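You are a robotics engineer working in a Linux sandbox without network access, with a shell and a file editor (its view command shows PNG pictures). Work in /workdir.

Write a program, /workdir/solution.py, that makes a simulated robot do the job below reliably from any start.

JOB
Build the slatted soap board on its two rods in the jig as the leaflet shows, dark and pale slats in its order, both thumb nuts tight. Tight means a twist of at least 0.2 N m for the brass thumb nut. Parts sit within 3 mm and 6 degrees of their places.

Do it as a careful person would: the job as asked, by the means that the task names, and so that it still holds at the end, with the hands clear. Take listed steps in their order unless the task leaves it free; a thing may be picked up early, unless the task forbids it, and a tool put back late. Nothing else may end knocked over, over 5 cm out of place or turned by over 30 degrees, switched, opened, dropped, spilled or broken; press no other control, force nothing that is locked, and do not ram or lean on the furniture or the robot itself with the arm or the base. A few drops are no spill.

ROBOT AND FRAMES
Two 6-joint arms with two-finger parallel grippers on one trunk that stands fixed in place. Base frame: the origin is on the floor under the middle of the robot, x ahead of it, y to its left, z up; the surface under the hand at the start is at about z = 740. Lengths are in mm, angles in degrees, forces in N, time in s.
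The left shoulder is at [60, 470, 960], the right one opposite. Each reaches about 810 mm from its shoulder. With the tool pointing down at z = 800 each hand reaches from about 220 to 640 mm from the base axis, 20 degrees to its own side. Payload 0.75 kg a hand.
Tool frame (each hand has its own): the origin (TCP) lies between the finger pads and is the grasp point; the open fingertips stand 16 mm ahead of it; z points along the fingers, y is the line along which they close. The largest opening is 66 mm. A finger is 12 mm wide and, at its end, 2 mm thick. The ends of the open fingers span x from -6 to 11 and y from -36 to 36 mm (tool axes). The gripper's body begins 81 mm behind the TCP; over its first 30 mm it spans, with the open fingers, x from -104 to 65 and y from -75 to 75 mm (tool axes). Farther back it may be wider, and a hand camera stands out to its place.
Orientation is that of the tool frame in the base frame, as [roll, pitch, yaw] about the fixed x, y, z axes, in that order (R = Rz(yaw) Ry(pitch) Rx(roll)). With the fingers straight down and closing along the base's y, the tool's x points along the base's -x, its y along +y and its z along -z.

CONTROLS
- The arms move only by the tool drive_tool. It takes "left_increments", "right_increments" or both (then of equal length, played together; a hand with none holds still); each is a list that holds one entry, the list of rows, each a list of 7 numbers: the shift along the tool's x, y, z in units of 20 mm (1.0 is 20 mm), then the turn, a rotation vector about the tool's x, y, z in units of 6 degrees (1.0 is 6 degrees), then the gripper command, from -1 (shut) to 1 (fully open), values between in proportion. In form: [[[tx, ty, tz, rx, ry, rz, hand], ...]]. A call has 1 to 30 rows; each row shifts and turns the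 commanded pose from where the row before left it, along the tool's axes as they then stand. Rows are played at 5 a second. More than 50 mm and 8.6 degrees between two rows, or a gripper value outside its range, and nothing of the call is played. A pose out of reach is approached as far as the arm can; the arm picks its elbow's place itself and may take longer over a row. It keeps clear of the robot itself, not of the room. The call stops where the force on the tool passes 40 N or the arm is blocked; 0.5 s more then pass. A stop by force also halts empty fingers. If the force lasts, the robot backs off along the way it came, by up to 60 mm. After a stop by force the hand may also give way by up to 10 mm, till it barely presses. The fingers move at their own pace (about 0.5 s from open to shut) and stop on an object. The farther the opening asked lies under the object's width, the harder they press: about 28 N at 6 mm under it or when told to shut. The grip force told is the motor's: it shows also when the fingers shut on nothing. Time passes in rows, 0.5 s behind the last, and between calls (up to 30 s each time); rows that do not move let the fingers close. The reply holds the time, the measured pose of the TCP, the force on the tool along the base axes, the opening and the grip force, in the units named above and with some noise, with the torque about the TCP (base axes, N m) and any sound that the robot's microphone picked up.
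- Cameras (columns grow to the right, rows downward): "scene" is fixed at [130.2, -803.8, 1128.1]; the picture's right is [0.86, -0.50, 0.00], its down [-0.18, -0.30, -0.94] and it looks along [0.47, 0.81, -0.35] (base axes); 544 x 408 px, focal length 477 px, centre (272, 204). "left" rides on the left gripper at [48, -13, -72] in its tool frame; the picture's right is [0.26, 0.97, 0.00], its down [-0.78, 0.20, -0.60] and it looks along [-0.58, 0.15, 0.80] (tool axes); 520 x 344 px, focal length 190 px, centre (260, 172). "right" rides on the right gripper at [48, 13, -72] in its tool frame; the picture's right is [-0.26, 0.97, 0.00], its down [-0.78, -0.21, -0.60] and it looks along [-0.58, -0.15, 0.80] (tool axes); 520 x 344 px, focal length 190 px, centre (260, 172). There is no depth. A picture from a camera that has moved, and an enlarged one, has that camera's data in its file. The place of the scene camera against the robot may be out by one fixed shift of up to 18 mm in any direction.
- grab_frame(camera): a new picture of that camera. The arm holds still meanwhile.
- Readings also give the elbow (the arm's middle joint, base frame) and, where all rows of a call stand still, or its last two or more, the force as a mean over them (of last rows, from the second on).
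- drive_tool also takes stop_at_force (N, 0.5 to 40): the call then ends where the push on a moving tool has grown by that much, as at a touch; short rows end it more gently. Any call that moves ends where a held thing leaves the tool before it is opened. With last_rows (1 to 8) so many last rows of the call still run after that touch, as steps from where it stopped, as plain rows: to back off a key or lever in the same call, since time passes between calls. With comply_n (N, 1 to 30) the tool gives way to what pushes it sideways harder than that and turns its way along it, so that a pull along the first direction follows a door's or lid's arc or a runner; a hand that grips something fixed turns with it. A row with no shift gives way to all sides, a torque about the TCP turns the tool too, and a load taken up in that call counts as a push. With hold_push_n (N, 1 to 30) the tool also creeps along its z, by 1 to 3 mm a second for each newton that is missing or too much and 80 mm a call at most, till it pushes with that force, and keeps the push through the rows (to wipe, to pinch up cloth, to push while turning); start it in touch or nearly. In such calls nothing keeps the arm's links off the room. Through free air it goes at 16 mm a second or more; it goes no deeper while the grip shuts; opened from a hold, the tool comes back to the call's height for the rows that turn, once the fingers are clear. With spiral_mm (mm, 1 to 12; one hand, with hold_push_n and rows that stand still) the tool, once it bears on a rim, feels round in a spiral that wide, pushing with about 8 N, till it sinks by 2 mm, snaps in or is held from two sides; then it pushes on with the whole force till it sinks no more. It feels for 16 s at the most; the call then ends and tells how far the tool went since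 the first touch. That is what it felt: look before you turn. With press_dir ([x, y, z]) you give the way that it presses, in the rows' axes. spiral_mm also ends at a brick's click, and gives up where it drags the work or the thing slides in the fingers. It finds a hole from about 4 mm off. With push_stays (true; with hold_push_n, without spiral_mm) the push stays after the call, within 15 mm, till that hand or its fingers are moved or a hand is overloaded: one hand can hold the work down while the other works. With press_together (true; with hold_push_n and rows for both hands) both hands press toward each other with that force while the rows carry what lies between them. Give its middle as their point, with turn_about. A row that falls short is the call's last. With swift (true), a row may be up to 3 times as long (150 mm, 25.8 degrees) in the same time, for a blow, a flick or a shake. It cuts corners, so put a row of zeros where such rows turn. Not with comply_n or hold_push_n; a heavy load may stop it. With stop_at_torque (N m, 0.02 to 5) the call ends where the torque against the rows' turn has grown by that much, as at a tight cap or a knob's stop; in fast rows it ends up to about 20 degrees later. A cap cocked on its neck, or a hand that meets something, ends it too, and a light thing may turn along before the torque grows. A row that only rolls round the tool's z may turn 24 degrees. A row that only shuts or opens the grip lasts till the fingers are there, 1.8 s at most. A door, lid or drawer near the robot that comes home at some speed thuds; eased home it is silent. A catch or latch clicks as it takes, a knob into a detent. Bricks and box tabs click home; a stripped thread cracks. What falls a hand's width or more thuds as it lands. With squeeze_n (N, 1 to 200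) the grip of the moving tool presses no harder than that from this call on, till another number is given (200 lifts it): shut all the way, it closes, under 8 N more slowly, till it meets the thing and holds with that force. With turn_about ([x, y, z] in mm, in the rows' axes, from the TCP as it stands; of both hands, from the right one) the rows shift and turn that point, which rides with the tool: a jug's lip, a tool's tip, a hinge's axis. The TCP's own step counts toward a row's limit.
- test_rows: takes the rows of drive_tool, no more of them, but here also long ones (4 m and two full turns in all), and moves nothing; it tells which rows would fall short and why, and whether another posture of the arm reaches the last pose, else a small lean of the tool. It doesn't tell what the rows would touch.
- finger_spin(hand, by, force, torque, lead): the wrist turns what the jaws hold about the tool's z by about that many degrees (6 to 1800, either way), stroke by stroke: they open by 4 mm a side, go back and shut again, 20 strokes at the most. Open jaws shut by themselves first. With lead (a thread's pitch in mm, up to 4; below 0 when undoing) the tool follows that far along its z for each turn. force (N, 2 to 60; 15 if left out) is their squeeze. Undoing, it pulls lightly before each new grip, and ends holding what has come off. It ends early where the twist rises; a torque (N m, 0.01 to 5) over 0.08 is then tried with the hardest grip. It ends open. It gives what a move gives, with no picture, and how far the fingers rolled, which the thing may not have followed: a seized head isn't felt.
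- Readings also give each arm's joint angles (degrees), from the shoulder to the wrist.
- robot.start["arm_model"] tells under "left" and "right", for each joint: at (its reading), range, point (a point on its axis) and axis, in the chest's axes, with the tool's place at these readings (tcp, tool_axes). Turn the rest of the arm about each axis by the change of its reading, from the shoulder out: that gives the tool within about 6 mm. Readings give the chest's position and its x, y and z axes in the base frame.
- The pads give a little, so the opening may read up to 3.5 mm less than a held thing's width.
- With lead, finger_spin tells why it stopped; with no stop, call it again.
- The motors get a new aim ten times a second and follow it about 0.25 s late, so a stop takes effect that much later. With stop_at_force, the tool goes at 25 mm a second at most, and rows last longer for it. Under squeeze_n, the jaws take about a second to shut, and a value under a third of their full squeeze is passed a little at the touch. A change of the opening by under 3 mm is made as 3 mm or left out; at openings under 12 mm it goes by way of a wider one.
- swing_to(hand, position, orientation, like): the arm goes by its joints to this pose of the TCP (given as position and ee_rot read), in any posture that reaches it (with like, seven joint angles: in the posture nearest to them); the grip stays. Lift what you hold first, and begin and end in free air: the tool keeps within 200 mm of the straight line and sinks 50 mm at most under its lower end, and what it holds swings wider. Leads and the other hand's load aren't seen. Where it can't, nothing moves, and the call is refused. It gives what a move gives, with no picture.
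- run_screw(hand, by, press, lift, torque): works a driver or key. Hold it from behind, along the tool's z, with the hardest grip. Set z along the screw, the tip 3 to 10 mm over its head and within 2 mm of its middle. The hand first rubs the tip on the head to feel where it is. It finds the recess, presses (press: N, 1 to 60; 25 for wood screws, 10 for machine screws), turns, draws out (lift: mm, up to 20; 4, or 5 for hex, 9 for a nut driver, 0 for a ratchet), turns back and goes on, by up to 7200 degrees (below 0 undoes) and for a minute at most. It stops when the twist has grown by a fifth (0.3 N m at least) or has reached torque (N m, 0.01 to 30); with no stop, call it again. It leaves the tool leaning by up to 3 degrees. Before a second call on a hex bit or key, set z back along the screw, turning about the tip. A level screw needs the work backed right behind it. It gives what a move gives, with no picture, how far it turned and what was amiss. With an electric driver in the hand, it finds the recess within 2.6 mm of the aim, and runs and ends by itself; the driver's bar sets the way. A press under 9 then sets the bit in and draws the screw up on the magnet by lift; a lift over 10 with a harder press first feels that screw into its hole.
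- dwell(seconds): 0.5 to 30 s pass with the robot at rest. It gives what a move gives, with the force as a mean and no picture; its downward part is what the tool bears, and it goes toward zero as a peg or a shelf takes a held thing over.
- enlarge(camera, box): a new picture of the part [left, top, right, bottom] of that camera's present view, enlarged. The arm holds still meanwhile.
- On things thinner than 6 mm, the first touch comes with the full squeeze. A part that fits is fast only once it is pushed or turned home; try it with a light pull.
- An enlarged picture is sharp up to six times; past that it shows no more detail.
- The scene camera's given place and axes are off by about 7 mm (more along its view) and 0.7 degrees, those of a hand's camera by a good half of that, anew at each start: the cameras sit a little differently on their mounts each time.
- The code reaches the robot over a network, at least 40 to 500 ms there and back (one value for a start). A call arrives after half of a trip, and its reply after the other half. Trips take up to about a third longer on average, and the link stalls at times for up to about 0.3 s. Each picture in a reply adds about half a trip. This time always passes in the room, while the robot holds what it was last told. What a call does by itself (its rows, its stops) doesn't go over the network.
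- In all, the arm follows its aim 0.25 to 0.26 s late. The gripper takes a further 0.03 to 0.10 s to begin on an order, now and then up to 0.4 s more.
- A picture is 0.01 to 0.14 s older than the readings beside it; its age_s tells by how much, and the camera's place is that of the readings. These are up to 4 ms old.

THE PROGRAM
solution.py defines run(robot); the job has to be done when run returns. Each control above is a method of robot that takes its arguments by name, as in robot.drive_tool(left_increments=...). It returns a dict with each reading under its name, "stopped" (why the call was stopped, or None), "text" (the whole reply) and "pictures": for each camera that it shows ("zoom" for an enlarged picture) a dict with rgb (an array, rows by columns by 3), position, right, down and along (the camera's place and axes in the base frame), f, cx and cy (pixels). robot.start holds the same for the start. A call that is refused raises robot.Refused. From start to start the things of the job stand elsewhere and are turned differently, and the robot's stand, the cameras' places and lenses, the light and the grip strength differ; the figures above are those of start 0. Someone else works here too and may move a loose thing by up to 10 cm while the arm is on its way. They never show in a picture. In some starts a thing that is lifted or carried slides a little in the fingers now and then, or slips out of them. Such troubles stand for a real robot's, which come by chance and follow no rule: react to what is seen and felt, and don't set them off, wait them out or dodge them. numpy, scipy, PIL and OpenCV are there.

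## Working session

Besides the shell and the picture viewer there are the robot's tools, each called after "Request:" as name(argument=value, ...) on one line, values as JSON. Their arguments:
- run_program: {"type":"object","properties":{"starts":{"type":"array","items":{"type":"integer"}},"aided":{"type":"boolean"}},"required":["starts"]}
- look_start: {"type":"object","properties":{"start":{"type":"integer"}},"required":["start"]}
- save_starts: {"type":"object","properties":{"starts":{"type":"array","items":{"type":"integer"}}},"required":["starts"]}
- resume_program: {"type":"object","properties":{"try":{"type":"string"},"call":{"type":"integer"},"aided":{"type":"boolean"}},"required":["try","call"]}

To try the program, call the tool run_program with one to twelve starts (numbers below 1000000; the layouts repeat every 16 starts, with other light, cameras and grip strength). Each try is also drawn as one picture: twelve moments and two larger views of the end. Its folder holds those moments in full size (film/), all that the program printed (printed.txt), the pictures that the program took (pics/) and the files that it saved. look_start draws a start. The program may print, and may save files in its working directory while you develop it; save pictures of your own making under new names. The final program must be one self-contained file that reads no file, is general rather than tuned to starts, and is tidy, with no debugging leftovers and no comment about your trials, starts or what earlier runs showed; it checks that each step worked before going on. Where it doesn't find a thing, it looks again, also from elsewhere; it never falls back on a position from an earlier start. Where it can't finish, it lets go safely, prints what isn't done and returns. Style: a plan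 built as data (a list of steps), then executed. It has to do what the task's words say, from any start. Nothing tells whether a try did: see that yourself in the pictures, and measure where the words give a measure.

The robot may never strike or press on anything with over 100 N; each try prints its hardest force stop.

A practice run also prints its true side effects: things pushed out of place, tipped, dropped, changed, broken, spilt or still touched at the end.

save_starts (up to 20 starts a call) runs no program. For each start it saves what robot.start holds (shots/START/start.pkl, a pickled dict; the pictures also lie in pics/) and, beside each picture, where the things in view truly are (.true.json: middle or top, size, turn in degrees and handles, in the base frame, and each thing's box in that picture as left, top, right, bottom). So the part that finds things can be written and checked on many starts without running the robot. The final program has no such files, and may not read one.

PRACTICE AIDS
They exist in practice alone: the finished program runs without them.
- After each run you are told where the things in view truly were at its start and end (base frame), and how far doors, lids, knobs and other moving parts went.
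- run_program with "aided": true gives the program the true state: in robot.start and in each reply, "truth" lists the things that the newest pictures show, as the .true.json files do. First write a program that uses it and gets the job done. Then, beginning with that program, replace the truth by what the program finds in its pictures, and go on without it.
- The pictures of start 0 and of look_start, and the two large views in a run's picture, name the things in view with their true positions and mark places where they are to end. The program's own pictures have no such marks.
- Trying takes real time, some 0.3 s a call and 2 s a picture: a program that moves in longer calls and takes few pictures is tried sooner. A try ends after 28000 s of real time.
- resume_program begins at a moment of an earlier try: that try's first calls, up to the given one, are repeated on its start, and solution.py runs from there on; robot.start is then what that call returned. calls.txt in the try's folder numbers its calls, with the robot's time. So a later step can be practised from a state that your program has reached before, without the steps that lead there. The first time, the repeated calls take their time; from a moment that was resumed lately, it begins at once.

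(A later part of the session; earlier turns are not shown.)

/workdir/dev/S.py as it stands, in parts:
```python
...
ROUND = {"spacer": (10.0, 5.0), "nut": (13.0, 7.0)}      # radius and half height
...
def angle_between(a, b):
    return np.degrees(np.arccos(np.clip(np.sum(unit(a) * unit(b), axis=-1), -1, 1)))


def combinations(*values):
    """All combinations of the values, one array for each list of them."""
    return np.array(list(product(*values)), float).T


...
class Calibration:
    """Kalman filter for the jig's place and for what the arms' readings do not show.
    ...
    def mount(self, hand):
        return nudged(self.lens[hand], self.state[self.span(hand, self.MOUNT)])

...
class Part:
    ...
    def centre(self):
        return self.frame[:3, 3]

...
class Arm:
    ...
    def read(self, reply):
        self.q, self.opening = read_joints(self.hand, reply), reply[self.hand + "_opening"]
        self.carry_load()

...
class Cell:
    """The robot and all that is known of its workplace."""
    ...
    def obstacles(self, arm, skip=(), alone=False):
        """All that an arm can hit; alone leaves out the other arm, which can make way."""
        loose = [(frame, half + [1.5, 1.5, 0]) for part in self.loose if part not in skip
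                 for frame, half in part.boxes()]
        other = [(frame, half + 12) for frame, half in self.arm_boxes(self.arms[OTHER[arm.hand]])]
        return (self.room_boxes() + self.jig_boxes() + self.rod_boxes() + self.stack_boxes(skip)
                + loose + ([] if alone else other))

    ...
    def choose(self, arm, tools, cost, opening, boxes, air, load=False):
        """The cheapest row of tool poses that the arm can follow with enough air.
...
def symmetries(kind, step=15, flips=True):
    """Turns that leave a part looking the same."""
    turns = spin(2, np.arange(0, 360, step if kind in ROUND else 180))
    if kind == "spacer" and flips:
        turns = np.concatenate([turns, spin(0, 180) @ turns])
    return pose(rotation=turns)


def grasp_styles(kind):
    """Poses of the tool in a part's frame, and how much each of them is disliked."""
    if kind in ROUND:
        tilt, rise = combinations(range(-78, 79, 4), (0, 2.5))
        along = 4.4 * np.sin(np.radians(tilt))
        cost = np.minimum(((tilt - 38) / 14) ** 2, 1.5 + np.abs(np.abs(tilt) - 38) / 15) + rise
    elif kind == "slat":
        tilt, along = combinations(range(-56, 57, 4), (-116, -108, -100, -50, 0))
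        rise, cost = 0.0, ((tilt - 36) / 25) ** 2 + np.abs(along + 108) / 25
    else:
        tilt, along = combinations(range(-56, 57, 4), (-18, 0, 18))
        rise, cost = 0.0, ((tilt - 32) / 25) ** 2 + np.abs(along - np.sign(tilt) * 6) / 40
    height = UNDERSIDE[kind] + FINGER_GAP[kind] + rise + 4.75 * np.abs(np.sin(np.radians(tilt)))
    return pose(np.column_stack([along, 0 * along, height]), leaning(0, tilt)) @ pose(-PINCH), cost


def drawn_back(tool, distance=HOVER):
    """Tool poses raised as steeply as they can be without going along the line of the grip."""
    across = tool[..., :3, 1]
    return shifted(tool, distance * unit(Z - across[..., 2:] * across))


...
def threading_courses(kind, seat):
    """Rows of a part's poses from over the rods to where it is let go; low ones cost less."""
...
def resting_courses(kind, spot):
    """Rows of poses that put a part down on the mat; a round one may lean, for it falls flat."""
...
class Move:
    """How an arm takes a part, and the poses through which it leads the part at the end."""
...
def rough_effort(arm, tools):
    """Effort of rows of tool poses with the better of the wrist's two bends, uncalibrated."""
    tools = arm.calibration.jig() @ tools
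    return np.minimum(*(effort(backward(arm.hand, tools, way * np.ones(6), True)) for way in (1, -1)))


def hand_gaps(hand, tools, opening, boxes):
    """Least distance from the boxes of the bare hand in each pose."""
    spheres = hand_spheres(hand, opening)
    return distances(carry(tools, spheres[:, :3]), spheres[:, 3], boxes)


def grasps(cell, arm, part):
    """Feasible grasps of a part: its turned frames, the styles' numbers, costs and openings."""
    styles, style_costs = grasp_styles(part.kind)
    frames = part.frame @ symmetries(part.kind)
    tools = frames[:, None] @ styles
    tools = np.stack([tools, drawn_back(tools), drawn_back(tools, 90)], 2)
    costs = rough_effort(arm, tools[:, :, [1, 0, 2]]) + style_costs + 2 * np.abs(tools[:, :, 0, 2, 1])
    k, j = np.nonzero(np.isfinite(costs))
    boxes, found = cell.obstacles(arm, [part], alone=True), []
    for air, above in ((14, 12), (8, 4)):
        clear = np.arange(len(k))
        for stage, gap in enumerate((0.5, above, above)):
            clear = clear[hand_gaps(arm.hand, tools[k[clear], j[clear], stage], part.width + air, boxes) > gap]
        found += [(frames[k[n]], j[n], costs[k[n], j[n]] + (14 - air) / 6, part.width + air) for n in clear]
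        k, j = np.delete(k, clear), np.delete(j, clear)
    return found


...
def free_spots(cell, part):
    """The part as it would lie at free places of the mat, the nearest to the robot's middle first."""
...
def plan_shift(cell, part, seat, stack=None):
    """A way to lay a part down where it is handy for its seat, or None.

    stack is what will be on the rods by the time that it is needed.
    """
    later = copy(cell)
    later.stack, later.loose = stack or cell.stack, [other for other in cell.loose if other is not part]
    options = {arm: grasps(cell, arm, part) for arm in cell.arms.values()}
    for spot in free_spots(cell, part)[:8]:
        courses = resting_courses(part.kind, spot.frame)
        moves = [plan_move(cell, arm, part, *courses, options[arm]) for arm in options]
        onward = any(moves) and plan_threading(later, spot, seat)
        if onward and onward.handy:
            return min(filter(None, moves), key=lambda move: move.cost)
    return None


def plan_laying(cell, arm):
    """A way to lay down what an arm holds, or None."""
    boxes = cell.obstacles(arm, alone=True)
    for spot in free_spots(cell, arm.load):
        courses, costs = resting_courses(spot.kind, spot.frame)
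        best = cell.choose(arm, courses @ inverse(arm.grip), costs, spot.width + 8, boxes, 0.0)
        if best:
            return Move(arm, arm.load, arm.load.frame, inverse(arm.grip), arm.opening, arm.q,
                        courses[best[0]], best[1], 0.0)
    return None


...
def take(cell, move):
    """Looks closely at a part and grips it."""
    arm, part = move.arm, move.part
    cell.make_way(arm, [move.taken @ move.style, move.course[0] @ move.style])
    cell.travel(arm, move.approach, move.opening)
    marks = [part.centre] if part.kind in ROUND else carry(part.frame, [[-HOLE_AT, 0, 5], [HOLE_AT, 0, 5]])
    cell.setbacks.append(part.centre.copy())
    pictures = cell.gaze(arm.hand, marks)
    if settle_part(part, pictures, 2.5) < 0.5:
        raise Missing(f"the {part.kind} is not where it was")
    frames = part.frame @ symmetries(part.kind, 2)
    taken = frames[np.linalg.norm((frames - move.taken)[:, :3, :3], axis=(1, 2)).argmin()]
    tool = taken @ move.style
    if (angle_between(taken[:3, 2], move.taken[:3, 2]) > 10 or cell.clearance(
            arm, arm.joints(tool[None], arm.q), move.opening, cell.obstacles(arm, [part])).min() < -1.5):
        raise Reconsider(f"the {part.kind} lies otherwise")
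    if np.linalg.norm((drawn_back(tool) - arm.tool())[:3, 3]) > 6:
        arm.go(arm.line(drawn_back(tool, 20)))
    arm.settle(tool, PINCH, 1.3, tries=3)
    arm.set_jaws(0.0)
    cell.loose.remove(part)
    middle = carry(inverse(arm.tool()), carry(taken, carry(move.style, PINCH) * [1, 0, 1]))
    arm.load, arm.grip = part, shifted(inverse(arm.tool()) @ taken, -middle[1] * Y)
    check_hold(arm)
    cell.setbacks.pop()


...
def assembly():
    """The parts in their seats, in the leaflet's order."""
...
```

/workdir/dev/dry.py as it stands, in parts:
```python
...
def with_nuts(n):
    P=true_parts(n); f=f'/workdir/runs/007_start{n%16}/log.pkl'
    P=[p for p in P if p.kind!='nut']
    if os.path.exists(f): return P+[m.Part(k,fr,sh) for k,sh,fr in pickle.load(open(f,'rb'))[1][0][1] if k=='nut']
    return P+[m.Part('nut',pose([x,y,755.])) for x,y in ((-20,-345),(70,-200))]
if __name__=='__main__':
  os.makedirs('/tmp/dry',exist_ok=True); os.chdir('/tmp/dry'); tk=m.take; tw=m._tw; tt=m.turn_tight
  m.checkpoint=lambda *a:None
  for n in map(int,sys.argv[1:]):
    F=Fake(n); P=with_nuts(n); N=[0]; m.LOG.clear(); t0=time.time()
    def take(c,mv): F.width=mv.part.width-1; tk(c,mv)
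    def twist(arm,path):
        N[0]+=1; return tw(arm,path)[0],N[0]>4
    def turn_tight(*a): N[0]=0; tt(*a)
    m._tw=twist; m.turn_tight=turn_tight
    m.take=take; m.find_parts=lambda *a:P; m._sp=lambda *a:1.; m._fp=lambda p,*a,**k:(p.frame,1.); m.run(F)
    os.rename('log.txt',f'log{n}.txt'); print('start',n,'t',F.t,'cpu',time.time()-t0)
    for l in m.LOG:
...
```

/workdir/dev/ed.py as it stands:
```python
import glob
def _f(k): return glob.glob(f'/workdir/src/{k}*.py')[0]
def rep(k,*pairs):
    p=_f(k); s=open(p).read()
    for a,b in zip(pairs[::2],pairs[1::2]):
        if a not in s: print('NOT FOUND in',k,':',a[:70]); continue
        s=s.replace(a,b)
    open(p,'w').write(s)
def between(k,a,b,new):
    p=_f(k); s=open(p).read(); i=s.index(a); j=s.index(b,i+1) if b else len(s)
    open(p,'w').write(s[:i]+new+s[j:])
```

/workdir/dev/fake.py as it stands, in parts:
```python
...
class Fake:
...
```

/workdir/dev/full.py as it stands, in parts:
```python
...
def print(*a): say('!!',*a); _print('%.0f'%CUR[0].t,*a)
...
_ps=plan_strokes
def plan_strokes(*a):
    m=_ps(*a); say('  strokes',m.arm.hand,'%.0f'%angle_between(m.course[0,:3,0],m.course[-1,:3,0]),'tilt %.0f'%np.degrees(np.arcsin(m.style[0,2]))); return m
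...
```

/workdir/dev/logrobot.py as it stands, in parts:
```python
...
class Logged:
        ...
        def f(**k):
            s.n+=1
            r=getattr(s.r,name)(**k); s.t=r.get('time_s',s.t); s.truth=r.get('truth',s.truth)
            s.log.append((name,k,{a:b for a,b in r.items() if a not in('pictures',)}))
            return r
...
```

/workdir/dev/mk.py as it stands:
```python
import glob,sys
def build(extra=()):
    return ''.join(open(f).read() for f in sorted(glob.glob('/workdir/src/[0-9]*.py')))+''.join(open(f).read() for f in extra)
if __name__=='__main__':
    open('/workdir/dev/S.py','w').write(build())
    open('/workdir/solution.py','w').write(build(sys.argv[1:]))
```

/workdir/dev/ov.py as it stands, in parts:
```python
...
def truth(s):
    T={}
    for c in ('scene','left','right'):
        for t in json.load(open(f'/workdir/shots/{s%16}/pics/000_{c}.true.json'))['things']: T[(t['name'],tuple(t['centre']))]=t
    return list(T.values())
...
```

```bash
cd /workdir/dev; cat > p4.py <<'EOF'
from ed import *
rep('70','''def grasp_styles(kind):
    """Poses of the tool in a part's frame, and how much each of them is disliked."""
    if kind in ROUND:
        tilt, rise = combinations(range(-78, 79, 4), (0, 2.5))
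        along = 4.4 * np.sin(np.radians(tilt))
        cost = np.minimum(((tilt - 38) / 14) ** 2, 1.5 + np.abs(np.abs(tilt) - 38) / 15) + rise
''','''def grasp_styles(kind, cramped=False):
    """Poses of the tool in a part's frame, and how much each of them is disliked."""
    if kind in ROUND:
        tilt, rise, out = combinations(range(-78, 79, 4), *([(2.5, 4), (0, 2)] if cramped else [(0, 2.5), [0]]))
        along = 4.4 * np.sin(np.radians(tilt)) + out * np.sign(tilt)
        cost = np.minimum(((tilt - 38) / 14) ** 2, 1.5 + np.abs(np.abs(tilt) - 38) / 15) + rise + out / 3
''')
between('70','def grasps(cell','def plan_strokes','''def grasps(cell, arm, part, cramped):
    """Feasible grasps of a part, each as its turned frame, the tool in that, a cost and an opening."""
    styles, style_costs = grasp_styles(part.kind, cramped)
    frames = part.frame @ symmetries(part.kind, 5 if cramped else 15)
    tools = frames[:, None] @ styles
    tools = np.stack([tools, drawn_back(tools), drawn_back(tools, 90)], 2)
    costs = rough_effort(arm, tools[:, :, [1, 0, 2]]) + style_costs + 2 * np.abs(tools[:, :, 0, 2, 1])
    k, j = np.nonzero(np.isfinite(costs) & (tools[:, :, 0, 2, 2] < 0))
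    boxes, found = cell.obstacles(arm, [part], alone=True), []
    for air, beside, above in [(8, -0.5, 0)] if cramped else [(14, 0.5, 12), (8, 0.5, 4)]:
        clear, least = np.arange(len(k)), np.full(len(k), 4.0)
        for stage, needed in enumerate((beside, above, above)):
            gaps = hand_gaps(arm.hand, tools[k[clear], j[clear], stage], part.width + air, boxes)
            least[clear] = np.minimum(least[clear], gaps)
            clear = clear[gaps > needed]
        extra = (14 - air) / 6 + (4 - least) * (air < 14)
        found += [(frames[k[n]], styles[j[n]], costs[k[n], j[n]] + extra[n], part.width + air) for n in clear]
        k, j = np.delete(k, clear), np.delete(j, clear)
    return found


def grasp_options(cell, part):
    """The grasps of each arm; for a round part that is shut in, finer and tighter ones."""
    options = {arm: grasps(cell, arm, part, False) for arm in cell.arms.values()}
    if part.kind in ROUND and sum(map(len, options.values())) < 20:
        options = {arm: found + grasps(cell, arm, part, True) for arm, found in options.items()}
    return options


def plan_move(cell, arm, part, options, courses, course_costs):
    """The best way for an arm to take a part and lead it along one of the courses, or None."""
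    boxes, ends, best = cell.obstacles(arm, [part], alone=True), {}, None
    styles = {style.tobytes(): style for _, style, *_ in options}
    leaving = {key: rough_effort(arm, courses @ style) + course_costs for key, style in styles.items()}
    for frame, style, cost, opening in sorted(
            options, key=lambda option: option[2] + leaving[option[1].tobytes()].min()):
        key, tool = style.tobytes(), frame @ style
        if not cost + leaving[key].min() < (best.cost - 0.3 if best else np.inf):
            break
        if key not in ends:
            ends[key] = cell.choose(arm, courses @ style, course_costs, part.width + 8, boxes, 1.5)
        if ends[key] and (best is None or cost + leaving[key][ends[key][0]] < best.cost):
            start = cell.choose(arm, np.array([[drawn_back(tool), tool]]), [0.0], opening, boxes, -0.6)
            if start:
                course, arrival = ends[key]
                best = Move(arm, part, frame, style, opening, start[1], courses[course], arrival,
                            cost + leaving[key][course])
    return best


def best_move(cell, part, options, courses):
    """The better of the two arms' ways to lead a part along one of the courses, or None."""
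    moves = [plan_move(cell, arm, part, options[arm], *courses) for arm in options]
    return min(filter(None, moves), key=lambda move: move.cost, default=None)


def plan_threading(cell, part, seat):
    """A way to take a part straight to its seat, or None."""
    return best_move(cell, part, grasp_options(cell, part), threading_courses(part.kind, seat))


''')
between('70','    options = {arm: grasps(cell, arm, part) for arm','def plan_laying','''    options = grasp_options(cell, part)
    for spot in free_spots(cell, part)[:8]:
        move = best_move(cell, part, options, resting_courses(part.kind, spot.frame))
        onward = move and plan_threading(later, spot, seat)
        if onward and onward.handy:
            return move
    return None


''')
rep('80','.min() < -1.5):','.min() < -2.5):')
EOF
python3 p4.py; python3 mk.py logrobot.py full.py
cat > f2.py <<'EOF'
from dry import *
import time
for n in map(int,sys.argv[1:]):
  F=Fake(n); R=m.Logged(F); c=m.Cell(R); c.loose=with_nuts(n)
  seats=m.assembly()
  for p in c.loose:
    t=time.time(); G=m.grasp_options(c,p); t=time.time()-t
    A=sorted(sum(G.values(),[]),key=lambda g:g[2])
    if len(A)<20 or A[0][2]>2.5:
        print(n,p.kind,p.centre.round(),'lean %.0f'%angle_between(p.frame[:3,2],Z),len(A),'%.1fs'%t,[(round(np.degrees(np.arcsin(st[0,2]))),(f@st)[:2,2].round(2).tolist(),float(round(co,1)),o) for f,st,co,o in A[:2]],flush=True)
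EOF
(python3 f2.py 0 1 2 3 4 5 6 7 > /tmp/a.txt 2>&1 &  python3 f2.py 8 9 10 11 12 13 14 15 > /tmp/b.txt 2>&1; wait); cat /tmp/a.txt /tmp/b.txt
```

```text
0 spacer [ 38. -83. 753.] lean 0 44 1.2s [(-2, [0.03, -0.0], 8.9, 28.0), (2, [-0.03, 0.0], 8.9, 28.0)]
1 spacer [ 40.  -7. 753.] lean 0 27 0.2s [(-6, [0.1, -0.0], 3.9, 34.0), (2, [0.03, 0.0], 4.3, 34.0)]
2 spacer [ 74. -48. 753.] lean 0 67 0.1s [(-18, [0.3, 0.08], 2.9, 34.0), (-18, [0.31, -0.0], 3.0, 34.0)]
4 spacer [ 136. -176.  750.] lean 43 33 0.1s [(62, [0.33, 0.0], 3.3, 34.0), (66, [0.39, 0.0], 3.6, 34.0)]
4 spacer [ 41.  23. 753.] lean 0 20 0.2s [(-2, [0.03, -0.0], 4.2, 34.0), (-2, [-0.03, 0.0], 4.5, 34.0)]
6 spacer [ 138. -351.  749.] lean 34 66 0.1s [(58, [0.4, -0.06], 2.8, 34.0), (62, [0.46, -0.07], 3.3, 34.0)]
7 nut [ 43.  54. 753.] lean 0 15 0.3s [(38, [0.61, 0.11], 9.0, 34.0), (-42, [0.66, 0.12], 9.0, 34.0)]
8 spacer [ 71.  23. 753.] lean 0 120 0.4s [(-42, [0.58, 0.33], 2.7, 34.0), (-46, [0.62, 0.36], 3.7, 34.0)]
8 nut [ 129. -192.  754.] lean 31 52 0.0s [(62, [0.5, -0.15], 3.8, 40.0), (66, [0.55, -0.17], 3.9, 40.0)]
9 spacer [136. -80. 750.] lean 35 22 0.1s [(-66, [0.52, -0.0], 3.5, 34.0), (-66, [0.49, 0.24], 3.8, 34.0)]
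9 spacer [ 54.  53. 753.] lean 0 30 0.1s [(-42, [0.0, 0.67], 5.1, 34.0), (38, [0.0, 0.62], 5.2, 28.0)]
10 spacer [ 45.   4. 753.] lean 0 20 0.2s [(-46, [0.72, -0.0], 5.1, 34.0), (-46, [0.72, -0.0], 5.1, 34.0)]
11 spacer [ 42. -71. 753.] lean 0 3 0.8s [(-6, [0.1, 0.04], 12.6, 28.0), (-6, [0.1, 0.03], 12.9, 28.0)]
11 spacer [-202.  -27.  749.] lean 90 45 0.2s [(54, [-0.59, -0.0], 2.9, 34.0), (58, [-0.53, -0.0], 3.0, 34.0)]
13 spacer [ 135. -132.  750.] lean 43 38 0.1s [(-74, [0.52, -0.0], 4.0, 34.0), (-78, [0.57, -0.0], 4.2, 34.0)]
13 slat [ 34. 278. 757.] lean 0 26 0.0s [(-28, [0.47, 0.01], 6.9, 38.0), (-32, [0.53, 0.01], 7.5, 38.0)]
13 spacer [135. -29. 750.] lean 39 81 0.4s [(-70, [0.49, 0.24], 4.4, 34.0), (-70, [0.49, 0.24], 6.9, 34.0)]
14 spacer [ 89.  54. 753.] lean 0 45 0.1s [(-46, [-0.0, -0.72], 2.7, 34.0), (18, [0.15, -0.27], 2.8, 34.0)]
14 spacer [ 135. -134.  750.] lean 43 23 0.1s [(62, [0.3, 0.23], 3.8, 34.0), (-74, [0.52, -0.0], 4.0, 34.0)]
15 spacer [141. -94. 749.] lean 90 11 0.6s [(58, [0.53, 0.0], 2.1, 34.0), (58, [0.53, 0.0], 4.6, 34.0)]
```

```bash
cd /workdir/dev; python3 - <<'EOF'
s=open('dry.py').read()
s=s.replace("  m.checkpoint=lambda *a:None\n","""  m.checkpoint=lambda *a:None
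  ab=m.Calibration.absorb
  def absorb(self,picture,q,opening,landmarks,cover_up):
    if picture.rgb.std()>1 and picture.rgb[...,0].std()>1: return ab(self,picture,q,opening,landmarks,cover_up)
    picture.tool=self.tool(picture.hand,q); picture.camera=picture.tool@self.mount(picture.hand); picture.q,picture.counts=q,None
  m.Calibration.absorb=absorb; m.find_tip=lambda *a:None
""")
s=s.replace("os.makedirs('/tmp/dry',exist_ok=True); os.chdir('/tmp/dry')","os.makedirs('/tmp/dry/%d'%os.getpid(),exist_ok=True); os.chdir('/tmp/dry/%d'%os.getpid())").replace("f'log{n}.txt'","f'../log{n}.txt'")
open('dry.py','w').write(s)
EOF
export OMP_NUM_THREADS=1 OPENBLAS_NUM_THREADS=1
(timeout 550 python3 dry.py 0 7 4 > /tmp/a.txt 2>&1 &  timeout 550 python3 dry.py 11 8 9 > /tmp/b.txt 2>&1; wait); cat /tmp/a.txt /tmp/b.txt | cut -c1-200
```

```text
758 The soap board is built and both thumb nuts are tight.
start 0 t 757.5000000000197 cpu 12.88080906867981
    35 #17 take spacer right [ 38. -83. 753.] tilt -2 cost 8.9
    49 #23   shift to [-160.  105.  755.]
    629 #383   strokes right 60 tilt 38
    714 #422   strokes right 40 tilt 46
760 The soap board is built and both thumb nuts are tight.
start 7 t 759.700000000022 cpu 11.364543676376343
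    45 #22   shift to [-135.  105.  757.]
    146 #90 take spacer right [117. -76. 753.] tilt 30 cost 1.2
    353 #227 take spacer right [-202.  -87.  749.] tilt 42 cost 0.4
    421 #271 take spacer right [ 135. -354.  750.] tilt 46 cost 0.8
    456 #289 take spacer right [ 137. -153.  749.] tilt -66 cost 3.6
    471 #295   shift to [-135.   55.  757.]
    630 #392   strokes right 70 tilt 34
    716 #430   strokes right 40 tilt 46
762 The soap board is built and both thumb nuts are tight.
start 4 t 762.2000000000214 cpu 14.379088401794434
    36 #18 take spacer right [ 41.  23. 753.] tilt -2 cost 4.9
    49 #24   shift to [ -85. -145.  758.]
    463 #289 take spacer right [ 136. -176.  750.] tilt 62 cost 3.5
    477 #295   shift to [-110.  155.  757.]
    632 #394   strokes right 80 tilt 30
    711 #431   strokes right 60 tilt 42
792 The soap board is built and both thumb nuts are tight.
start 11 t 791.7000000000224 cpu 15.084226131439209
    36 #18 take spacer right [ 42. -71. 753.] tilt -6 cost 12.8
    52 #24   shift to [-85.  55. 757.]
    203 #110 take spacer left [-85.  55. 757.] tilt 50 cost 1.1
    274 #153 take spacer right [-202.  -27.  749.] tilt 54 cost 3.1
    304 #170 take spacer right [-123. -294.  753.] tilt 42 cost 0.5
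    407 #232 take spacer right [-175. -265.  753.] tilt 42 cost 0.4
    513 #294 take spacer right [  42. -357.  753.] tilt 42 cost 0.4
    648 #383   strokes right 60 tilt 38
    705 #409   shift to [-110.    5.  757.]
    744 #434   strokes left 60 tilt 38
777 The soap board is built and both thumb nuts are tight.
start 8 t 776.8000000000218 cpu 14.959499835968018
    36 #18 take spacer right [ 71.  23. 753.] tilt -42 cost 2.7
    49 #24   shift to [-160.  130.  755.]
    58 #32 take spacer right [-58. -17. 753.] tilt 30 cost 0.4
    68 #37   shift to [-160.   30.  755.]
    99 #61 take spacer right [  88. -122.  753.] tilt 42 cost 0.7
    659 #398   strokes right 60 tilt 42
    731 #435   strokes left 30 tilt 50
783 The soap board is built and both thumb nuts are tight.
start 9 t 783.3000000000229 cpu 16.01630187034607
    36 #18 take spacer right [ 54.  53. 753.] tilt -26 cost 5.4
    52 #24   shift to [ -60. -145.  755.]
    492 #293 take spacer right [136. -80. 750.] tilt -66 cost 4.0
    507 #299   shift to [-85. 130. 757.]
    647 #395   strokes right 70 tilt 34
    727 #432   strokes left 60 tilt 38
```

```bash
cd /workdir/dev; export OMP_NUM_THREADS=1 OPENBLAS_NUM_THREADS=1
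(timeout 550 python3 dry.py 1 2 3 5 6 > /tmp/a.txt 2>&1 &  timeout 550 python3 dry.py 10 12 13 14 15 > /tmp/b.txt 2>&1; wait); cat /tmp/a.txt /tmp/b.txt | grep -v "take spacer" | cut -c1-200
```

```text
788 The soap board is built and both thumb nuts are tight.
start 1 t 788.1000000000224 cpu 15.734665155410767
    48 #23   shift to [-85. 130. 757.]
    524 #302   shift to [-85. 130. 757.]
    660 #397   strokes right 70 tilt 34
    735 #434   strokes left 50 tilt 46
774 The soap board is built and both thumb nuts are tight.
start 2 t 773.5000000000218 cpu 14.018876791000366
    49 #24   shift to [-85. 130. 757.]
    617 #380   strokes right 60 tilt 38
    678 #406   shift to [-85.  55. 759.]
    722 #432   strokes left 60 tilt 42
737 The soap board is built and both thumb nuts are tight.
start 3 t 736.8000000000171 cpu 10.58483362197876
    598 #369   strokes right 70 tilt 34
    681 #407   strokes left 60 tilt 42
712 The soap board is built and both thumb nuts are tight.
start 5 t 711.7000000000137 cpu 9.183348655700684
    583 #365   strokes right 70 tilt 34
    658 #402   strokes left 50 tilt 42
427 put a spacer on the right rod at 883 mm: no spacer is to be had
457 put a spacer on the right rod at 883 mm: no spacer is to be had
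481 put a spacer on the right rod at 883 mm: no spacer is to be had
505 put a spacer on the right rod at 883 mm: no spacer is to be had
529 put a spacer on the right rod at 883 mm: no spacer is to be had
554 put a spacer on the right rod at 883 mm: no spacer is to be had
578 put a spacer on the right rod at 883 mm: no spacer is to be had
582 Not done: put a spacer on the right rod at 883 mm; put a spacer on the left rod at 883 mm; put a dark slat on both rods at 897 mm; put a handle on both rods at 906 mm; put a thumb nut on the right
start 6 t 581.899999999998 cpu 7.048259019851685
    349 #220   shift to [-160.   30.  755.]
809 The soap board is built and both thumb nuts are tight.
start 10 t 809.3000000000268 cpu 16.93869185447693
    53 #25   shift to [-85. 130. 755.]
    80 #39   shift to [ -85. -145.  755.]
    667 #397   strokes right 60 tilt 38
    727 #424   shift to [-85.   5. 759.]
    761 #448   strokes left 60 tilt 38
736 The soap board is built and both thumb nuts are tight.
start 12 t 735.6000000000172 cpu 11.219043016433716
    595 #366   strokes right 70 tilt 38
    680 #404   strokes left 60 tilt 42
773 The soap board is built and both thumb nuts are tight.
start 13 t 772.600000000021 cpu 17.537292957305908
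    443 #265   shift to [-85. 130. 757.]
    497 #296   shift to [-85. 130. 758.]
    636 #392   strokes right 60 tilt 34
    716 #430   strokes left 60 tilt 42
804 The soap board is built and both thumb nuts are tight.
start 14 t 804.0000000000238 cpu 15.727972269058228
    54 #24   shift to [-135. -145.  755.]
    523 #301   shift to [-85. 130. 758.]
    659 #396   strokes right 60 tilt 38
    717 #422   shift to [-85.   5. 757.]
    756 #447   strokes left 60 tilt 38
761 The soap board is built and both thumb nuts are tight.
start 15 t 760.8000000000216 cpu 12.45811152458191
    468 #284   shift to [-85. 130. 758.]
    620 #382   strokes right 70 tilt 34
    705 #420   strokes left 60 tilt 42
```

```bash
cd /workdir/dev; cat > f4.py <<'EOF'
from dry import *
P=with_nuts(6)
for p in P: print(p.kind,p.centre.round(),'lean %.0f'%angle_between(p.frame[:3,2],Z))
for t in ov.truth(6): print(t['name'],np.round(t['centre']-[578,-50,0]))
EOF
python3 f4.py; grep take /tmp/dry/log6.txt
```

```text
spacer [ -74. -197.  753.] lean 0
spacer [ 128. -219.  753.] lean 0
slat [-30. 293. 757.] lean 0
spacer [  71. -354.  753.] lean 0
slat [-30. 185. 757.] lean 0
spacer [ 138. -351.  749.] lean 34
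spacer [  73. -271.  753.] lean 0
slat [-30. 401. 757.] lean 0
spacer [ -36. -267.  753.] lean 0
slat [-30. 347. 757.] lean 0
spacer [  35. -286.  753.] lean 0
spacer [  79. -184.  753.] lean 0
slat [-30. 239. 757.] lean 0
handle [-120.    0.  748.] lean 0
nut [-182. -268.  755.] lean 1
nut [-188. -167.  754.] lean 0
36 #18 take spacer right [  79. -184.  753.] tilt 38 cost 0.3
62 #34 take spacer right [ -74. -197.  753.] tilt 46 cost 2.2
90 #50 take slat left [-30. 293. 757.] tilt 44 cost 1.2
130 #77 take spacer right [ -36. -267.  753.] tilt 38 cost 0.2
152 #93 take spacer right [ 128. -219.  753.] tilt 46 cost 1.4
180 #110 take slat left [-30. 185. 757.] tilt 44 cost 0.7
218 #137 take spacer right [  73. -271.  753.] tilt 38 cost 0.2
241 #153 take spacer right [  35. -286.  753.] tilt 46 cost 1.0
269 #170 take slat left [-30. 239. 757.] tilt 48 cost 0.6
307 #197 take spacer right [  71. -354.  753.] tilt 38 cost 0.2
330 #213 take spacer right [ 138. -351.  749.] tilt 58 cost 2.8
367 #229 take spacer left [-160.   30.  755.] tilt 38 cost 0.2
394 #246 take slat left [-30. 347. 757.] tilt 48 cost 0.6Traceback (most recent call last):
  File "/workdir/dev/f4.py", line 4, in <module>
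    for t in ov.truth(6): print(t['name'],np.round(t['centre']-[578,-50,0]))
                                                   ~~~~~~~~~~~^~~~~~~~~~~~
TypeError: unsupported operand type(s) for -: 'list' and 'list'
```

Request:
run_program(starts=[3,5,0,8])

```text
start 3: the program ran to its end; ended at 216 s after 150 calls; force stops 0; side effects: none; picture: runs/016_start3/film.png
truly, at the start (base frame, mm): slat spacer middle [404.0, -169.0, 753.0], turned -133.0 degrees; slat spacer middle [317.0, -65.0, 753.0], turned -158.0 degrees; pale ash slat middle [448.0, 243.0, 757.0], turned 0.0 degrees; slat spacer middle [589.0, -365.0, 753.0], turned -126.0 degrees; slat spacer middle [517.0, -221.0, 753.0], turned 125.0 degrees; dark teak slat middle [448.0, 135.0, 757.0], turned 0.0 degrees; slat spacer middle [302.0, -189.0, 753.0], turned -164.0 degrees; slat spacer middle [444.0, -358.0, 753.0], turned -171.0 degrees; dark teak slat middle [415.0, 367.0, 757.0], turned -168.0 degrees; slat spacer middle [573.0, -150.0, 753.0], turned -129.0 degrees; slat spacer middle [301.0, -250.0, 753.0], turned -157.0 degrees; pale ash slat middle [448.0, 297.0, 757.0], turned 0.0 degrees; slat spacer middle [614.0, -265.0, 750.0], turned 74.0 degrees; slat spacer middle [458.0, -265.0, 753.0], turned 84.0 degrees; dark teak slat middle [448.0, 189.0, 757.0], turned 0.0 degrees; steel hanging handle middle [358.0, -50.0, 763.0], turned -90.0 degrees
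truly, at the end (base frame, mm): slat spacer middle [404.0, -169.0, 753.0], turned -133.0 degrees; slat spacer middle [317.0, -65.0, 753.0], turned -158.0 degrees; pale ash slat middle [448.0, 243.0, 757.0], turned 0.0 degrees; slat spacer middle [589.0, -365.0, 753.0], turned -126.0 degrees; slat spacer middle [517.0, -221.0, 753.0], turned 125.0 degrees; dark teak slat middle [448.0, 135.0, 757.0], turned 0.0 degrees; slat spacer middle [302.0, -189.0, 753.0], turned -164.0 degrees; slat spacer middle [444.0, -358.0, 753.0], turned -171.0 degrees; dark teak slat middle [415.0, 367.0, 757.0], turned -168.0 degrees; slat spacer middle [573.0, -150.0, 753.0], turned -129.0 degrees; slat spacer middle [301.0, -250.0, 753.0], turned -157.0 degrees; pale ash slat middle [448.0, 297.0, 757.0], turned 0.0 degrees; slat spacer middle [614.0, -265.0, 750.0], turned 74.0 degrees; slat spacer middle [458.0, -265.0, 753.0], turned 84.0 degrees; dark teak slat middle [448.0, 189.0, 757.0], turned 0.0 degrees; steel hanging handle middle [358.0, -50.0, 763.0], turned -90.0 degrees
37 put a spacer on the right rod at 771 mm: the spacer is not where it was
71 put a spacer on the right rod at 771 mm: the spacer is not where it was
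98 put a spacer on the right rod at 771 mm: the spacer is not where it was
128 put a spacer on the right rod at 771 mm: the spacer is not where it was
152 put a spacer on the right rod at 771 mm: the spacer is not where it was
189 put a spacer on the right rod at 771 mm: the spacer is not where it was
216 put a spacer on the right rod at 771 mm: the spacer is not where it was
216 Not done: put a spacer on the right rod at 771 mm; put a spacer on the left rod at 771 mm; put a pale slat on both rods at 785 mm; put a spacer on the right rod at 799 mm; put a spacer on the left rod at 799 mm; put a dark slat on both rods at 813 mm; put a spacer on the right rod at 827 mm; put a spacer on the left rod at 827 mm; put a dark slat on both rods at 841 mm; put a spacer on the right rod at 855 mm; put a spacer on the left rod at 855 mm; put a pale slat on both rods at 869 mm; put a spacer on the right rod at 883 mm; put a spacer on the left rod at 883 mm; put a dark slat on both rods at 897 mm; put a handle on both rods at 906 mm; put a thumb nut on the right rod; turn the thumb nut on the right rod tight; put a thumb nut on the left rod; turn the thumb nut on the left rod tight; draw the hands clear

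start 5: the program ran to its end; ended at 193 s after 123 calls; force stops 0; side effects: none; picture: runs/016_start5/film.png
truly, at the start (base frame, mm): slat spacer middle [558.0, -221.0, 753.0], turned -111.0 degrees; slat spacer middle [550.0, -448.0, 753.0], turned -8.0 degrees; pale ash slat middle [448.0, 193.0, 757.0], turned 0.0 degrees; slat spacer middle [609.0, -468.0, 749.0], turned 92.0 degrees; slat spacer middle [382.0, -321.0, 753.0], turned 115.0 degrees; dark teak slat middle [448.0, 85.0, 757.0], turned 0.0 degrees; slat spacer middle [595.0, -425.0, 753.0], turned 98.0 degrees; slat spacer middle [281.0, -196.0, 749.0], turned 125.0 degrees; dark teak slat middle [448.0, 301.0, 757.0], turned 0.0 degrees; slat spacer middle [416.0, -142.0, 753.0], turned -160.0 degrees; slat spacer middle [524.0, -382.0, 753.0], turned -11.0 degrees; pale ash slat middle [448.0, 247.0, 757.0], turned 0.0 degrees; slat spacer middle [336.0, -403.0, 753.0], turned -145.0 degrees; slat spacer middle [575.0, -122.0, 753.0], turned -141.0 degrees; dark teak slat middle [448.0, 139.0, 757.0], turned 0.0 degrees; steel hanging handle middle [360.0, -79.0, 763.0], turned -93.0 degrees
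truly, at the end (base frame, mm): slat spacer middle [479.0, -5.0, 771.0], turned 159.0 degrees; slat spacer middle [550.0, -448.0, 753.0], turned -8.0 degrees; pale ash slat middle [478.0, -100.0, 900.0], turned -91.0 degrees; slat spacer middle [609.0, -468.0, 749.0], turned 92.0 degrees; slat spacer middle [382.0, -321.0, 753.0], turned 115.0 degrees; dark teak slat middle [448.0, 85.0, 757.0], turned 0.0 degrees; slat spacer middle [595.0, -425.0, 753.0], turned 98.0 degrees; dark teak slat middle [448.0, 301.0, 757.0], turned 0.0 degrees; slat spacer middle [524.0, -382.0, 753.0], turned -12.0 degrees; pale ash slat middle [448.0, 247.0, 757.0], turned 0.0 degrees; slat spacer middle [336.0, -403.0, 753.0], turned -145.0 degrees; slat spacer middle [575.0, -122.0, 753.0], turned -141.0 degrees; dark teak slat middle [448.0, 139.0, 757.0], turned 0.0 degrees; steel hanging handle middle [360.0, -79.0, 763.0], turned -93.0 degrees; brass thumb nut middle [297.0, -347.0, 755.0], turned 33.0 degrees; lavender guest soap middle [717.0, 280.0, 759.0], turned -86.0 degrees
79 put a pale slat on both rods at 785 mm: no slat is to be had
143 put a pale slat on both rods at 785 mm: the left arm cannot hover there
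148 put a pale slat on both rods at 785 mm: no free way for the left arm
154 put a pale slat on both rods at 785 mm: the right arm was stopped: stopped in row 11 (right hand): the arm was blocked; the commanded pose is now the measured one
160 put a pale slat on both rods at 785 mm: the right arm was stopped: stopped in row 20 (right hand): the arm was blocked; the commanded pose is now the measured one
174 put a pale slat on both rods at 785 mm: the right arm was stopped: stopped in row 15 (right hand): the arm was blocked; the commanded pose is now the measured one
186 put a pale slat on both rods at 785 mm: the right arm was stopped: stopped in row 14 (right hand): the arm was blocked; the commanded pose is now the measured one
193 Not done: put a pale slat on both rods at 785 mm; put a spacer on the right rod at 799 mm; put a spacer on the left rod at 799 mm; put a dark slat on both rods at 813 mm; put a spacer on the right rod at 827 mm; put a spacer on the left rod at 827 mm; put a dark slat on both rods at 841 mm; put a spacer on the right rod at 855 mm; put a spacer on the left rod at 855 mm; put a pale slat on both rods at 869 mm; put a spacer on the right rod at 883 mm; put a spacer on the left rod at 883 mm; put a dark slat on both rods at 897 mm; put a handle on both rods at 906 mm; put a thumb nut on the right rod; turn the thumb nut on the right rod tight; put a thumb nut on the left rod; turn the thumb nut on the left rod tight; draw the hands clear

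start 0: the program ran to its end; ended at 418 s after 249 calls; force stops 0; side effects: none; picture: runs/016_start0/film.png
truly, at the start (base frame, mm): slat spacer middle [566.0, -183.0, 753.0], turned -103.0 degrees; slat spacer middle [631.0, -432.0, 753.0], turned -103.0 degrees; pale ash slat middle [498.0, 193.0, 757.0], turned 0.0 degrees; slat spacer middle [414.0, -408.0, 753.0], turned 113.0 degrees; slat spacer middle [647.0, -240.0, 753.0], turned -4.0 degrees; dark teak slat middle [498.0, 85.0, 757.0], turned 0.0 degrees; slat spacer middle [329.0, -202.0, 749.0], turned 120.0 degrees; slat spacer middle [651.0, -345.0, 753.0], turned 11.0 degrees; dark teak slat middle [571.0, 348.0, 749.0], turned 1.0 degrees; slat spacer middle [501.0, -290.0, 753.0], turned -94.0 degrees; slat spacer middle [540.0, -399.0, 753.0], turned -97.0 degrees; pale ash slat middle [498.0, 247.0, 757.0], turned 0.0 degrees; slat spacer middle [577.0, -373.0, 753.0], turned 122.0 degrees; slat spacer middle [628.0, -128.0, 753.0], turned -8.0 degrees; dark teak slat middle [498.0, 139.0, 757.0], turned 0.0 degrees; steel hanging handle middle [421.0, -127.0, 763.0], turned 114.0 degrees
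truly, at the end (base frame, mm): slat spacer middle [566.0, -183.0, 753.0], turned -103.0 degrees; slat spacer middle [631.0, -432.0, 753.0], turned -104.0 degrees; pale ash slat middle [528.0, -101.0, 785.0], turned -90.0 degrees; slat spacer middle [414.0, -408.0, 753.0], turned 113.0 degrees; slat spacer middle [647.0, -240.0, 753.0], turned -4.0 degrees; dark teak slat middle [498.0, 85.0, 757.0], turned 0.0 degrees; slat spacer middle [329.0, -202.0, 749.0], turned 121.0 degrees; slat spacer middle [651.0, -345.0, 753.0], turned 11.0 degrees; dark teak slat middle [571.0, 348.0, 749.0], turned 1.0 degrees; slat spacer middle [540.0, -399.0, 753.0], turned -97.0 degrees; pale ash slat middle [529.0, -101.0, 803.0], turned -90.0 degrees; slat spacer middle [577.0, -373.0, 753.0], turned 122.0 degrees; dark teak slat middle [498.0, 139.0, 757.0], turned 0.0 degrees; steel hanging handle middle [421.0, -127.0, 763.0], turned 114.0 degrees; brass thumb nut middle [498.0, -398.0, 755.0], turned 84.0 degrees; brass thumb nut middle [341.0, -408.0, 755.0], turned -117.0 degrees
47 move aside what the stack would shut in: the spacer is not where it was
192 put a pale slat on both rods at 785 mm: the slat has not come to its place
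284 put a pale slat on both rods at 785 mm: the slat has not come to its place
313 put a pale slat on both rods at 785 mm: no slat is to be had
337 put a pale slat on both rods at 785 mm: no slat is to be had
362 put a pale slat on both rods at 785 mm: no slat is to be had
387 put a pale slat on both rods at 785 mm: no slat is to be had
412 put a pale slat on both rods at 785 mm: no slat is to be had
418 Not done: put a pale slat on both rods at 785 mm; put a spacer on the right rod at 799 mm; put a spacer on the left rod at 799 mm; put a dark slat on both rods at 813 mm; put a spacer on the right rod at 827 mm; put a spacer on the left rod at 827 mm; put a dark slat on both rods at 841 mm; put a spacer on the right rod at 855 mm; put a spacer on the left rod at 855 mm; put a pale slat on both rods at 869 mm; put a spacer on the right rod at 883 mm; put a spacer on the left rod at 883 mm; put a dark slat on both rods at 897 mm; put a handle on both rods at 906 mm; put a thumb nut on the right rod; turn the thumb nut on the right rod tight; put a thumb nut on the left rod; turn the thumb nut on the left rod tight; draw the hands clear
418 call 154 heard: thud

start 8: the program ran to its end; ended at 413 s after 266 calls; force stops 0; side effects: none; picture: runs/016_start8/film.png
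truly, at the start (base frame, mm): slat spacer middle [524.0, -205.0, 753.0], turned -51.0 degrees; slat spacer middle [382.0, -297.0, 750.0], turned -176.0 degrees; pale ash slat middle [548.0, 193.0, 757.0], turned 0.0 degrees; slat spacer middle [425.0, -332.0, 753.0], turned -40.0 degrees; slat spacer middle [666.0, -222.0, 753.0], turned 9.0 degrees; dark teak slat middle [548.0, 85.0, 757.0], turned 0.0 degrees; slat spacer middle [701.0, -359.0, 753.0], turned -148.0 degrees; slat spacer middle [423.0, -281.0, 753.0], turned -39.0 degrees; dark teak slat middle [548.0, 301.0, 757.0], turned 0.0 degrees; slat spacer middle [649.0, -77.0, 753.0], turned 89.0 degrees; slat spacer middle [490.0, -419.0, 753.0], turned 29.0 degrees; pale ash slat middle [548.0, 247.0, 757.0], turned 0.0 degrees; slat spacer middle [405.0, -386.0, 753.0], turned 80.0 degrees; slat spacer middle [520.0, -117.0, 753.0], turned -94.0 degrees; dark teak slat middle [548.0, 139.0, 757.0], turned 0.0 degrees; steel hanging handle middle [458.0, -100.0, 763.0], turned -90.0 degrees
truly, at the end (base frame, mm): pale ash slat middle [577.0, -100.0, 785.0], turned -90.0 degrees; slat spacer middle [425.0, -332.0, 753.0], turned -40.0 degrees; dark teak slat middle [548.0, 85.0, 757.0], turned 0.0 degrees; slat spacer middle [701.0, -359.0, 753.0], turned -148.0 degrees; dark teak slat middle [548.0, 301.0, 757.0], turned 0.0 degrees; slat spacer middle [418.0, -71.0, 753.0], turned 26.0 degrees; slat spacer middle [490.0, -419.0, 753.0], turned 28.0 degrees; pale ash slat middle [578.0, -99.0, 803.0], turned -90.0 degrees; slat spacer middle [405.0, -386.0, 753.0], turned 80.0 degrees; slat spacer middle [418.0, 30.0, 753.0], turned -63.0 degrees; dark teak slat middle [548.0, 139.0, 757.0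], turned 0.0 degrees; steel hanging handle middle [458.0, -100.0, 763.0], turned -90.0 degrees; brass thumb nut middle [405.0, -185.0, 755.0], turned 5.0 degrees; brass thumb nut middle [706.0, -291.0, 755.0], turned 48.0 degrees; blue guest towel middle [748.0, -702.0, 762.0], its own corners [[824.0, -800.0, 743.0], [729.0, -737.0, 743.0], [616.0, -739.0, 774.0], [806.0, -555.0, 747.0]], 30% lying open; lavender guest soap middle [817.0, 280.0, 759.0], turned -86.0 degrees
174 put a pale slat on both rods at 785 mm: the slat has not come to its place
269 put a pale slat on both rods at 785 mm: the slat has not come to its place
295 put a pale slat on both rods at 785 mm: no slat is to be had
318 put a pale slat on both rods at 785 mm: no slat is to be had
344 put a pale slat on both rods at 785 mm: no slat is to be had
377 put a pale slat on both rods at 785 mm: the slat is not where it was
408 put a pale slat on both rods at 785 mm: the slat is not where it was
413 Not done: put a pale slat on both rods at 785 mm; put a spacer on the right rod at 799 mm; put a spacer on the left rod at 799 mm; put a dark slat on both rods at 813 mm; put a spacer on the right rod at 827 mm; put a spacer on the left rod at 827 mm; put a dark slat on both rods at 841 mm; put a spacer on the right rod at 855 mm; put a spacer on the left rod at 855 mm; put a pale slat on both rods at 869 mm; put a spacer on the right rod at 883 mm; put a spacer on the left rod at 883 mm; put a dark slat on both rods at 897 mm; put a handle on both rods at 906 mm; put a thumb nut on the right rod; turn the thumb nut on the right rod tight; put a thumb nut on the left rod; turn the thumb nut on the left rod tight; draw the hands clear
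```

```bash
cd /workdir/runs; head -12 016_start3/log.txt | cut -c1-420; echo; grep -v "^CK" 016_start5/log.txt | head -70 | cut -c1-330
```

```text
CK 0 call 0
0 #0 STEP 0 find the parts
31 #18 survey [5, 1, 2, 9] [('sld', -63, 417, 757), ('sld', -30, 239, 757), ('sld', -30, 185, 757), ('slp', -30, 347, 757), ('slp', -30, 293, 757), ('ha', -120, 2, 749), ('nu', 50, -314, 755), ('nu', -64, -230, 755), ('sp', -34, -308, 753), ('sp', -20, -215, 753), ('sp', -74, -118, 753), ('sp', 39, -171, 753), ('sp', 111, -315, 753), ('sp', -161, -15, 753), ('sp', -176, -139, 754), ('sp', 137, -215, 750), ('sp', 96, 
CK 1 call 18
31 #18 STEP 1 move aside what the stack would shut in
CK 2 call 18
31 #18 STEP 2 put a spacer on the right rod at 771 mm
31 #18 take spacer right [  39. -171.  753.] tilt 38 cost 0.3
37 #20 !! put a spacer on the right rod at 771 mm: the spacer is not where it was
66 #37 survey [5, 1, 0, 4] [('sld', -63, 417, 757), ('sld', -30, 239, 757), ('sld', -30, 185, 757), ('slp', -30, 347, 757), ('slp', -30, 293, 757), ('ha', -120, 2, 749), ('sp', 95, -99, 753), ('sp', -161, -15, 753), ('sp', -176, -139, 753), ('sp', -74, -117, 754)]
66 #37 take spacer right [ -74. -117.  754.] tilt 38 cost 0.3
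71 #40 !! put a spacer on the right rod at 771 mm: the spacer is not where it was

0 #0 STEP 0 find the parts
29 #17 survey [3, 1, 3, 10] [('sld', -30, 401, 757), ('sld', -30, 239, 757), ('sld', -30, 185, 757), ('ha', -118, 21, 748), ('nu', -181, -247, 755), ('nu', 91, 293, 755), ('nu', -177, -25, 754), ('sp', 131, -368, 750), ('sp', -62, -42, 753), ('sp', -96, -221, 753), ('sp', -142, -303, 753), ('sp', 97, -22, 753), ('sp', 117, -325,
29 #17 STEP 1 move aside what the stack would shut in
29 #17 STEP 2 put a spacer on the right rod at 771 mm
29 #17 take spacer right [-62. -42. 753.] tilt 38 cost 0.3
34 #20   close fit spacer 0.91 [-62.3 -43.3 753.8] lean 1
39 #23   settle 3 [0.1 1.6 0.5]
40 #24   held 17.5 [-0.5 -1.1  0.6]
43 #27   pin right [ 0.3 -0.7]
43 #27   grip spacer 0.86 [-0.7 -0.   2.6] [ 0.2  3.1 -0. ] holes [[-22.5, 5.6, 8.1]]
46 #29   settle 2 [ 0.2  0.3 -1.2]
48 #31   grip spacer 0.96 [0.  0.  0.1] [ 0.2 -0.  -0. ] holes [[0.7, 0.2, -6.8]]
54 #36   rests spacer True 0.85 [[0.4, 0.2, 0.5]]
54 #36 STEP 3 put a spacer on the left rod at 771 mm
54 #36 take spacer right [  80. -121.  753.] tilt 38 cost 0.3
61 #39   close fit spacer 0.93 [  80.  -120.1  752.8] lean 2
63 #40   settle 1 [-0.7 -0.9  0.9]
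64 #41   held 18.8 [-0.2  1.1 -0.6]
69 #44   pin right [0.2 0.5]
69 #44   grip spacer 0.87 [-0.3  0.   1.9] [-0.2  1.9  0. ] holes [[-24.6, 1.3, 11.1]]
71 #45   settle 1 [ 0.7 -0.2  0.2]
73 #47   grip spacer 0.96 [ 0.  -0.   0.2] [-0.3 -0.5  0. ] holes [[0.5, 1.1, -6.7]]
79 #52   rests spacer True 0.83 [[0.7, 0.7, 1.1]]
79 #52 STEP 4 put a pale slat on both rods at 785 mm
79 #52 !! put a pale slat on both rods at 785 mm: no slat is to be had
100 #68 survey [5, 0, 1, 4] [('sld', -30, 402, 758), ('sld', -30, 239, 757), ('sld', -30, 185, 757), ('slp', -30, 293, 758), ('slp', -30, 348, 758), ('nu', -177, -25, 755), ('sp', 97, -23, 752), ('sp', -127, -65, 753), ('sp', -195, -93, 751), ('sp', -111, 118, 753)]
100 #68 take slat left [-30. 293. 758.] tilt 24 cost 3.3
104 #72   close fit slat 0.99 [-30.3 291.6 757.2] lean 0
107 #73   settle 1 [ 1.1 -0.7 -0.4]
108 #74   held 23.5 [-0.2 -1.7 -0.6]
124 #83   grip slat 0.92 [-0.4 -0.9 -9. ] [ 0.2  6.9 -0.7] holes [[-21.2, 15.1, 9.6], [-24.2, 16.7, -15.0]]
130 #86   settle 3 [-0.4  0.2  0.3]
131 #88   grip slat 0.91 [ 0.2  0.3 -1. ] [0.1 0.2 0.3] holes [[-0.7, 1.6, -9.8], [0.6, 1.9, 0.5]]
136 #91   settle 3 [-1.7  0.7 -2.6]
138 #93   grip slat 0.88 [ 0.1 -0.1 -0.3] [ 0.1 -0.2 -0. ] holes [[1.1, 1.6, -6.1], [1.2, 1.6, -5.6]]
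143 #99   rests slat False 0.40 [[-0.3, 4.0, 0.2], [0.0, 4.0, 0.6]]
143 #99 !! put a pale slat on both rods at 785 mm: the left arm cannot hover there
148 #101 !! put a pale slat on both rods at 785 mm: no free way for the left arm
154 #103 !! put a pale slat on both rods at 785 mm: the right arm was stopped: stopped in row 11 (right hand): the arm was blocked; the commanded pose is now the measured one
160 #105 !! put a pale slat on both rods at 785 mm: the right arm was stopped: stopped in row 20 (right hand): the arm was blocked; the commanded pose is now the measured one
174 #113 !! put a pale slat on both rods at 785 mm: the right arm was stopped: stopped in row 15 (right hand): the arm was blocked; the commanded pose is now the measured one
186 #121 !! put a pale slat on both rods at 785 mm: the right arm was stopped: stopped in row 14 (right hand): the arm was blocked; the commanded pose is now the measured one
193 #123 !! Not done: put a pale slat on both rods at 785 mm; put a spacer on the right rod at 799 mm; put a spacer on the left rod at 799 mm; put a dark slat on both rods at 813 mm; put a spacer on the right rod at 827 mm; put a spacer on the left rod at 827 mm; put a dark slat on both rods at 841 mm; put a spacer on the right 
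```

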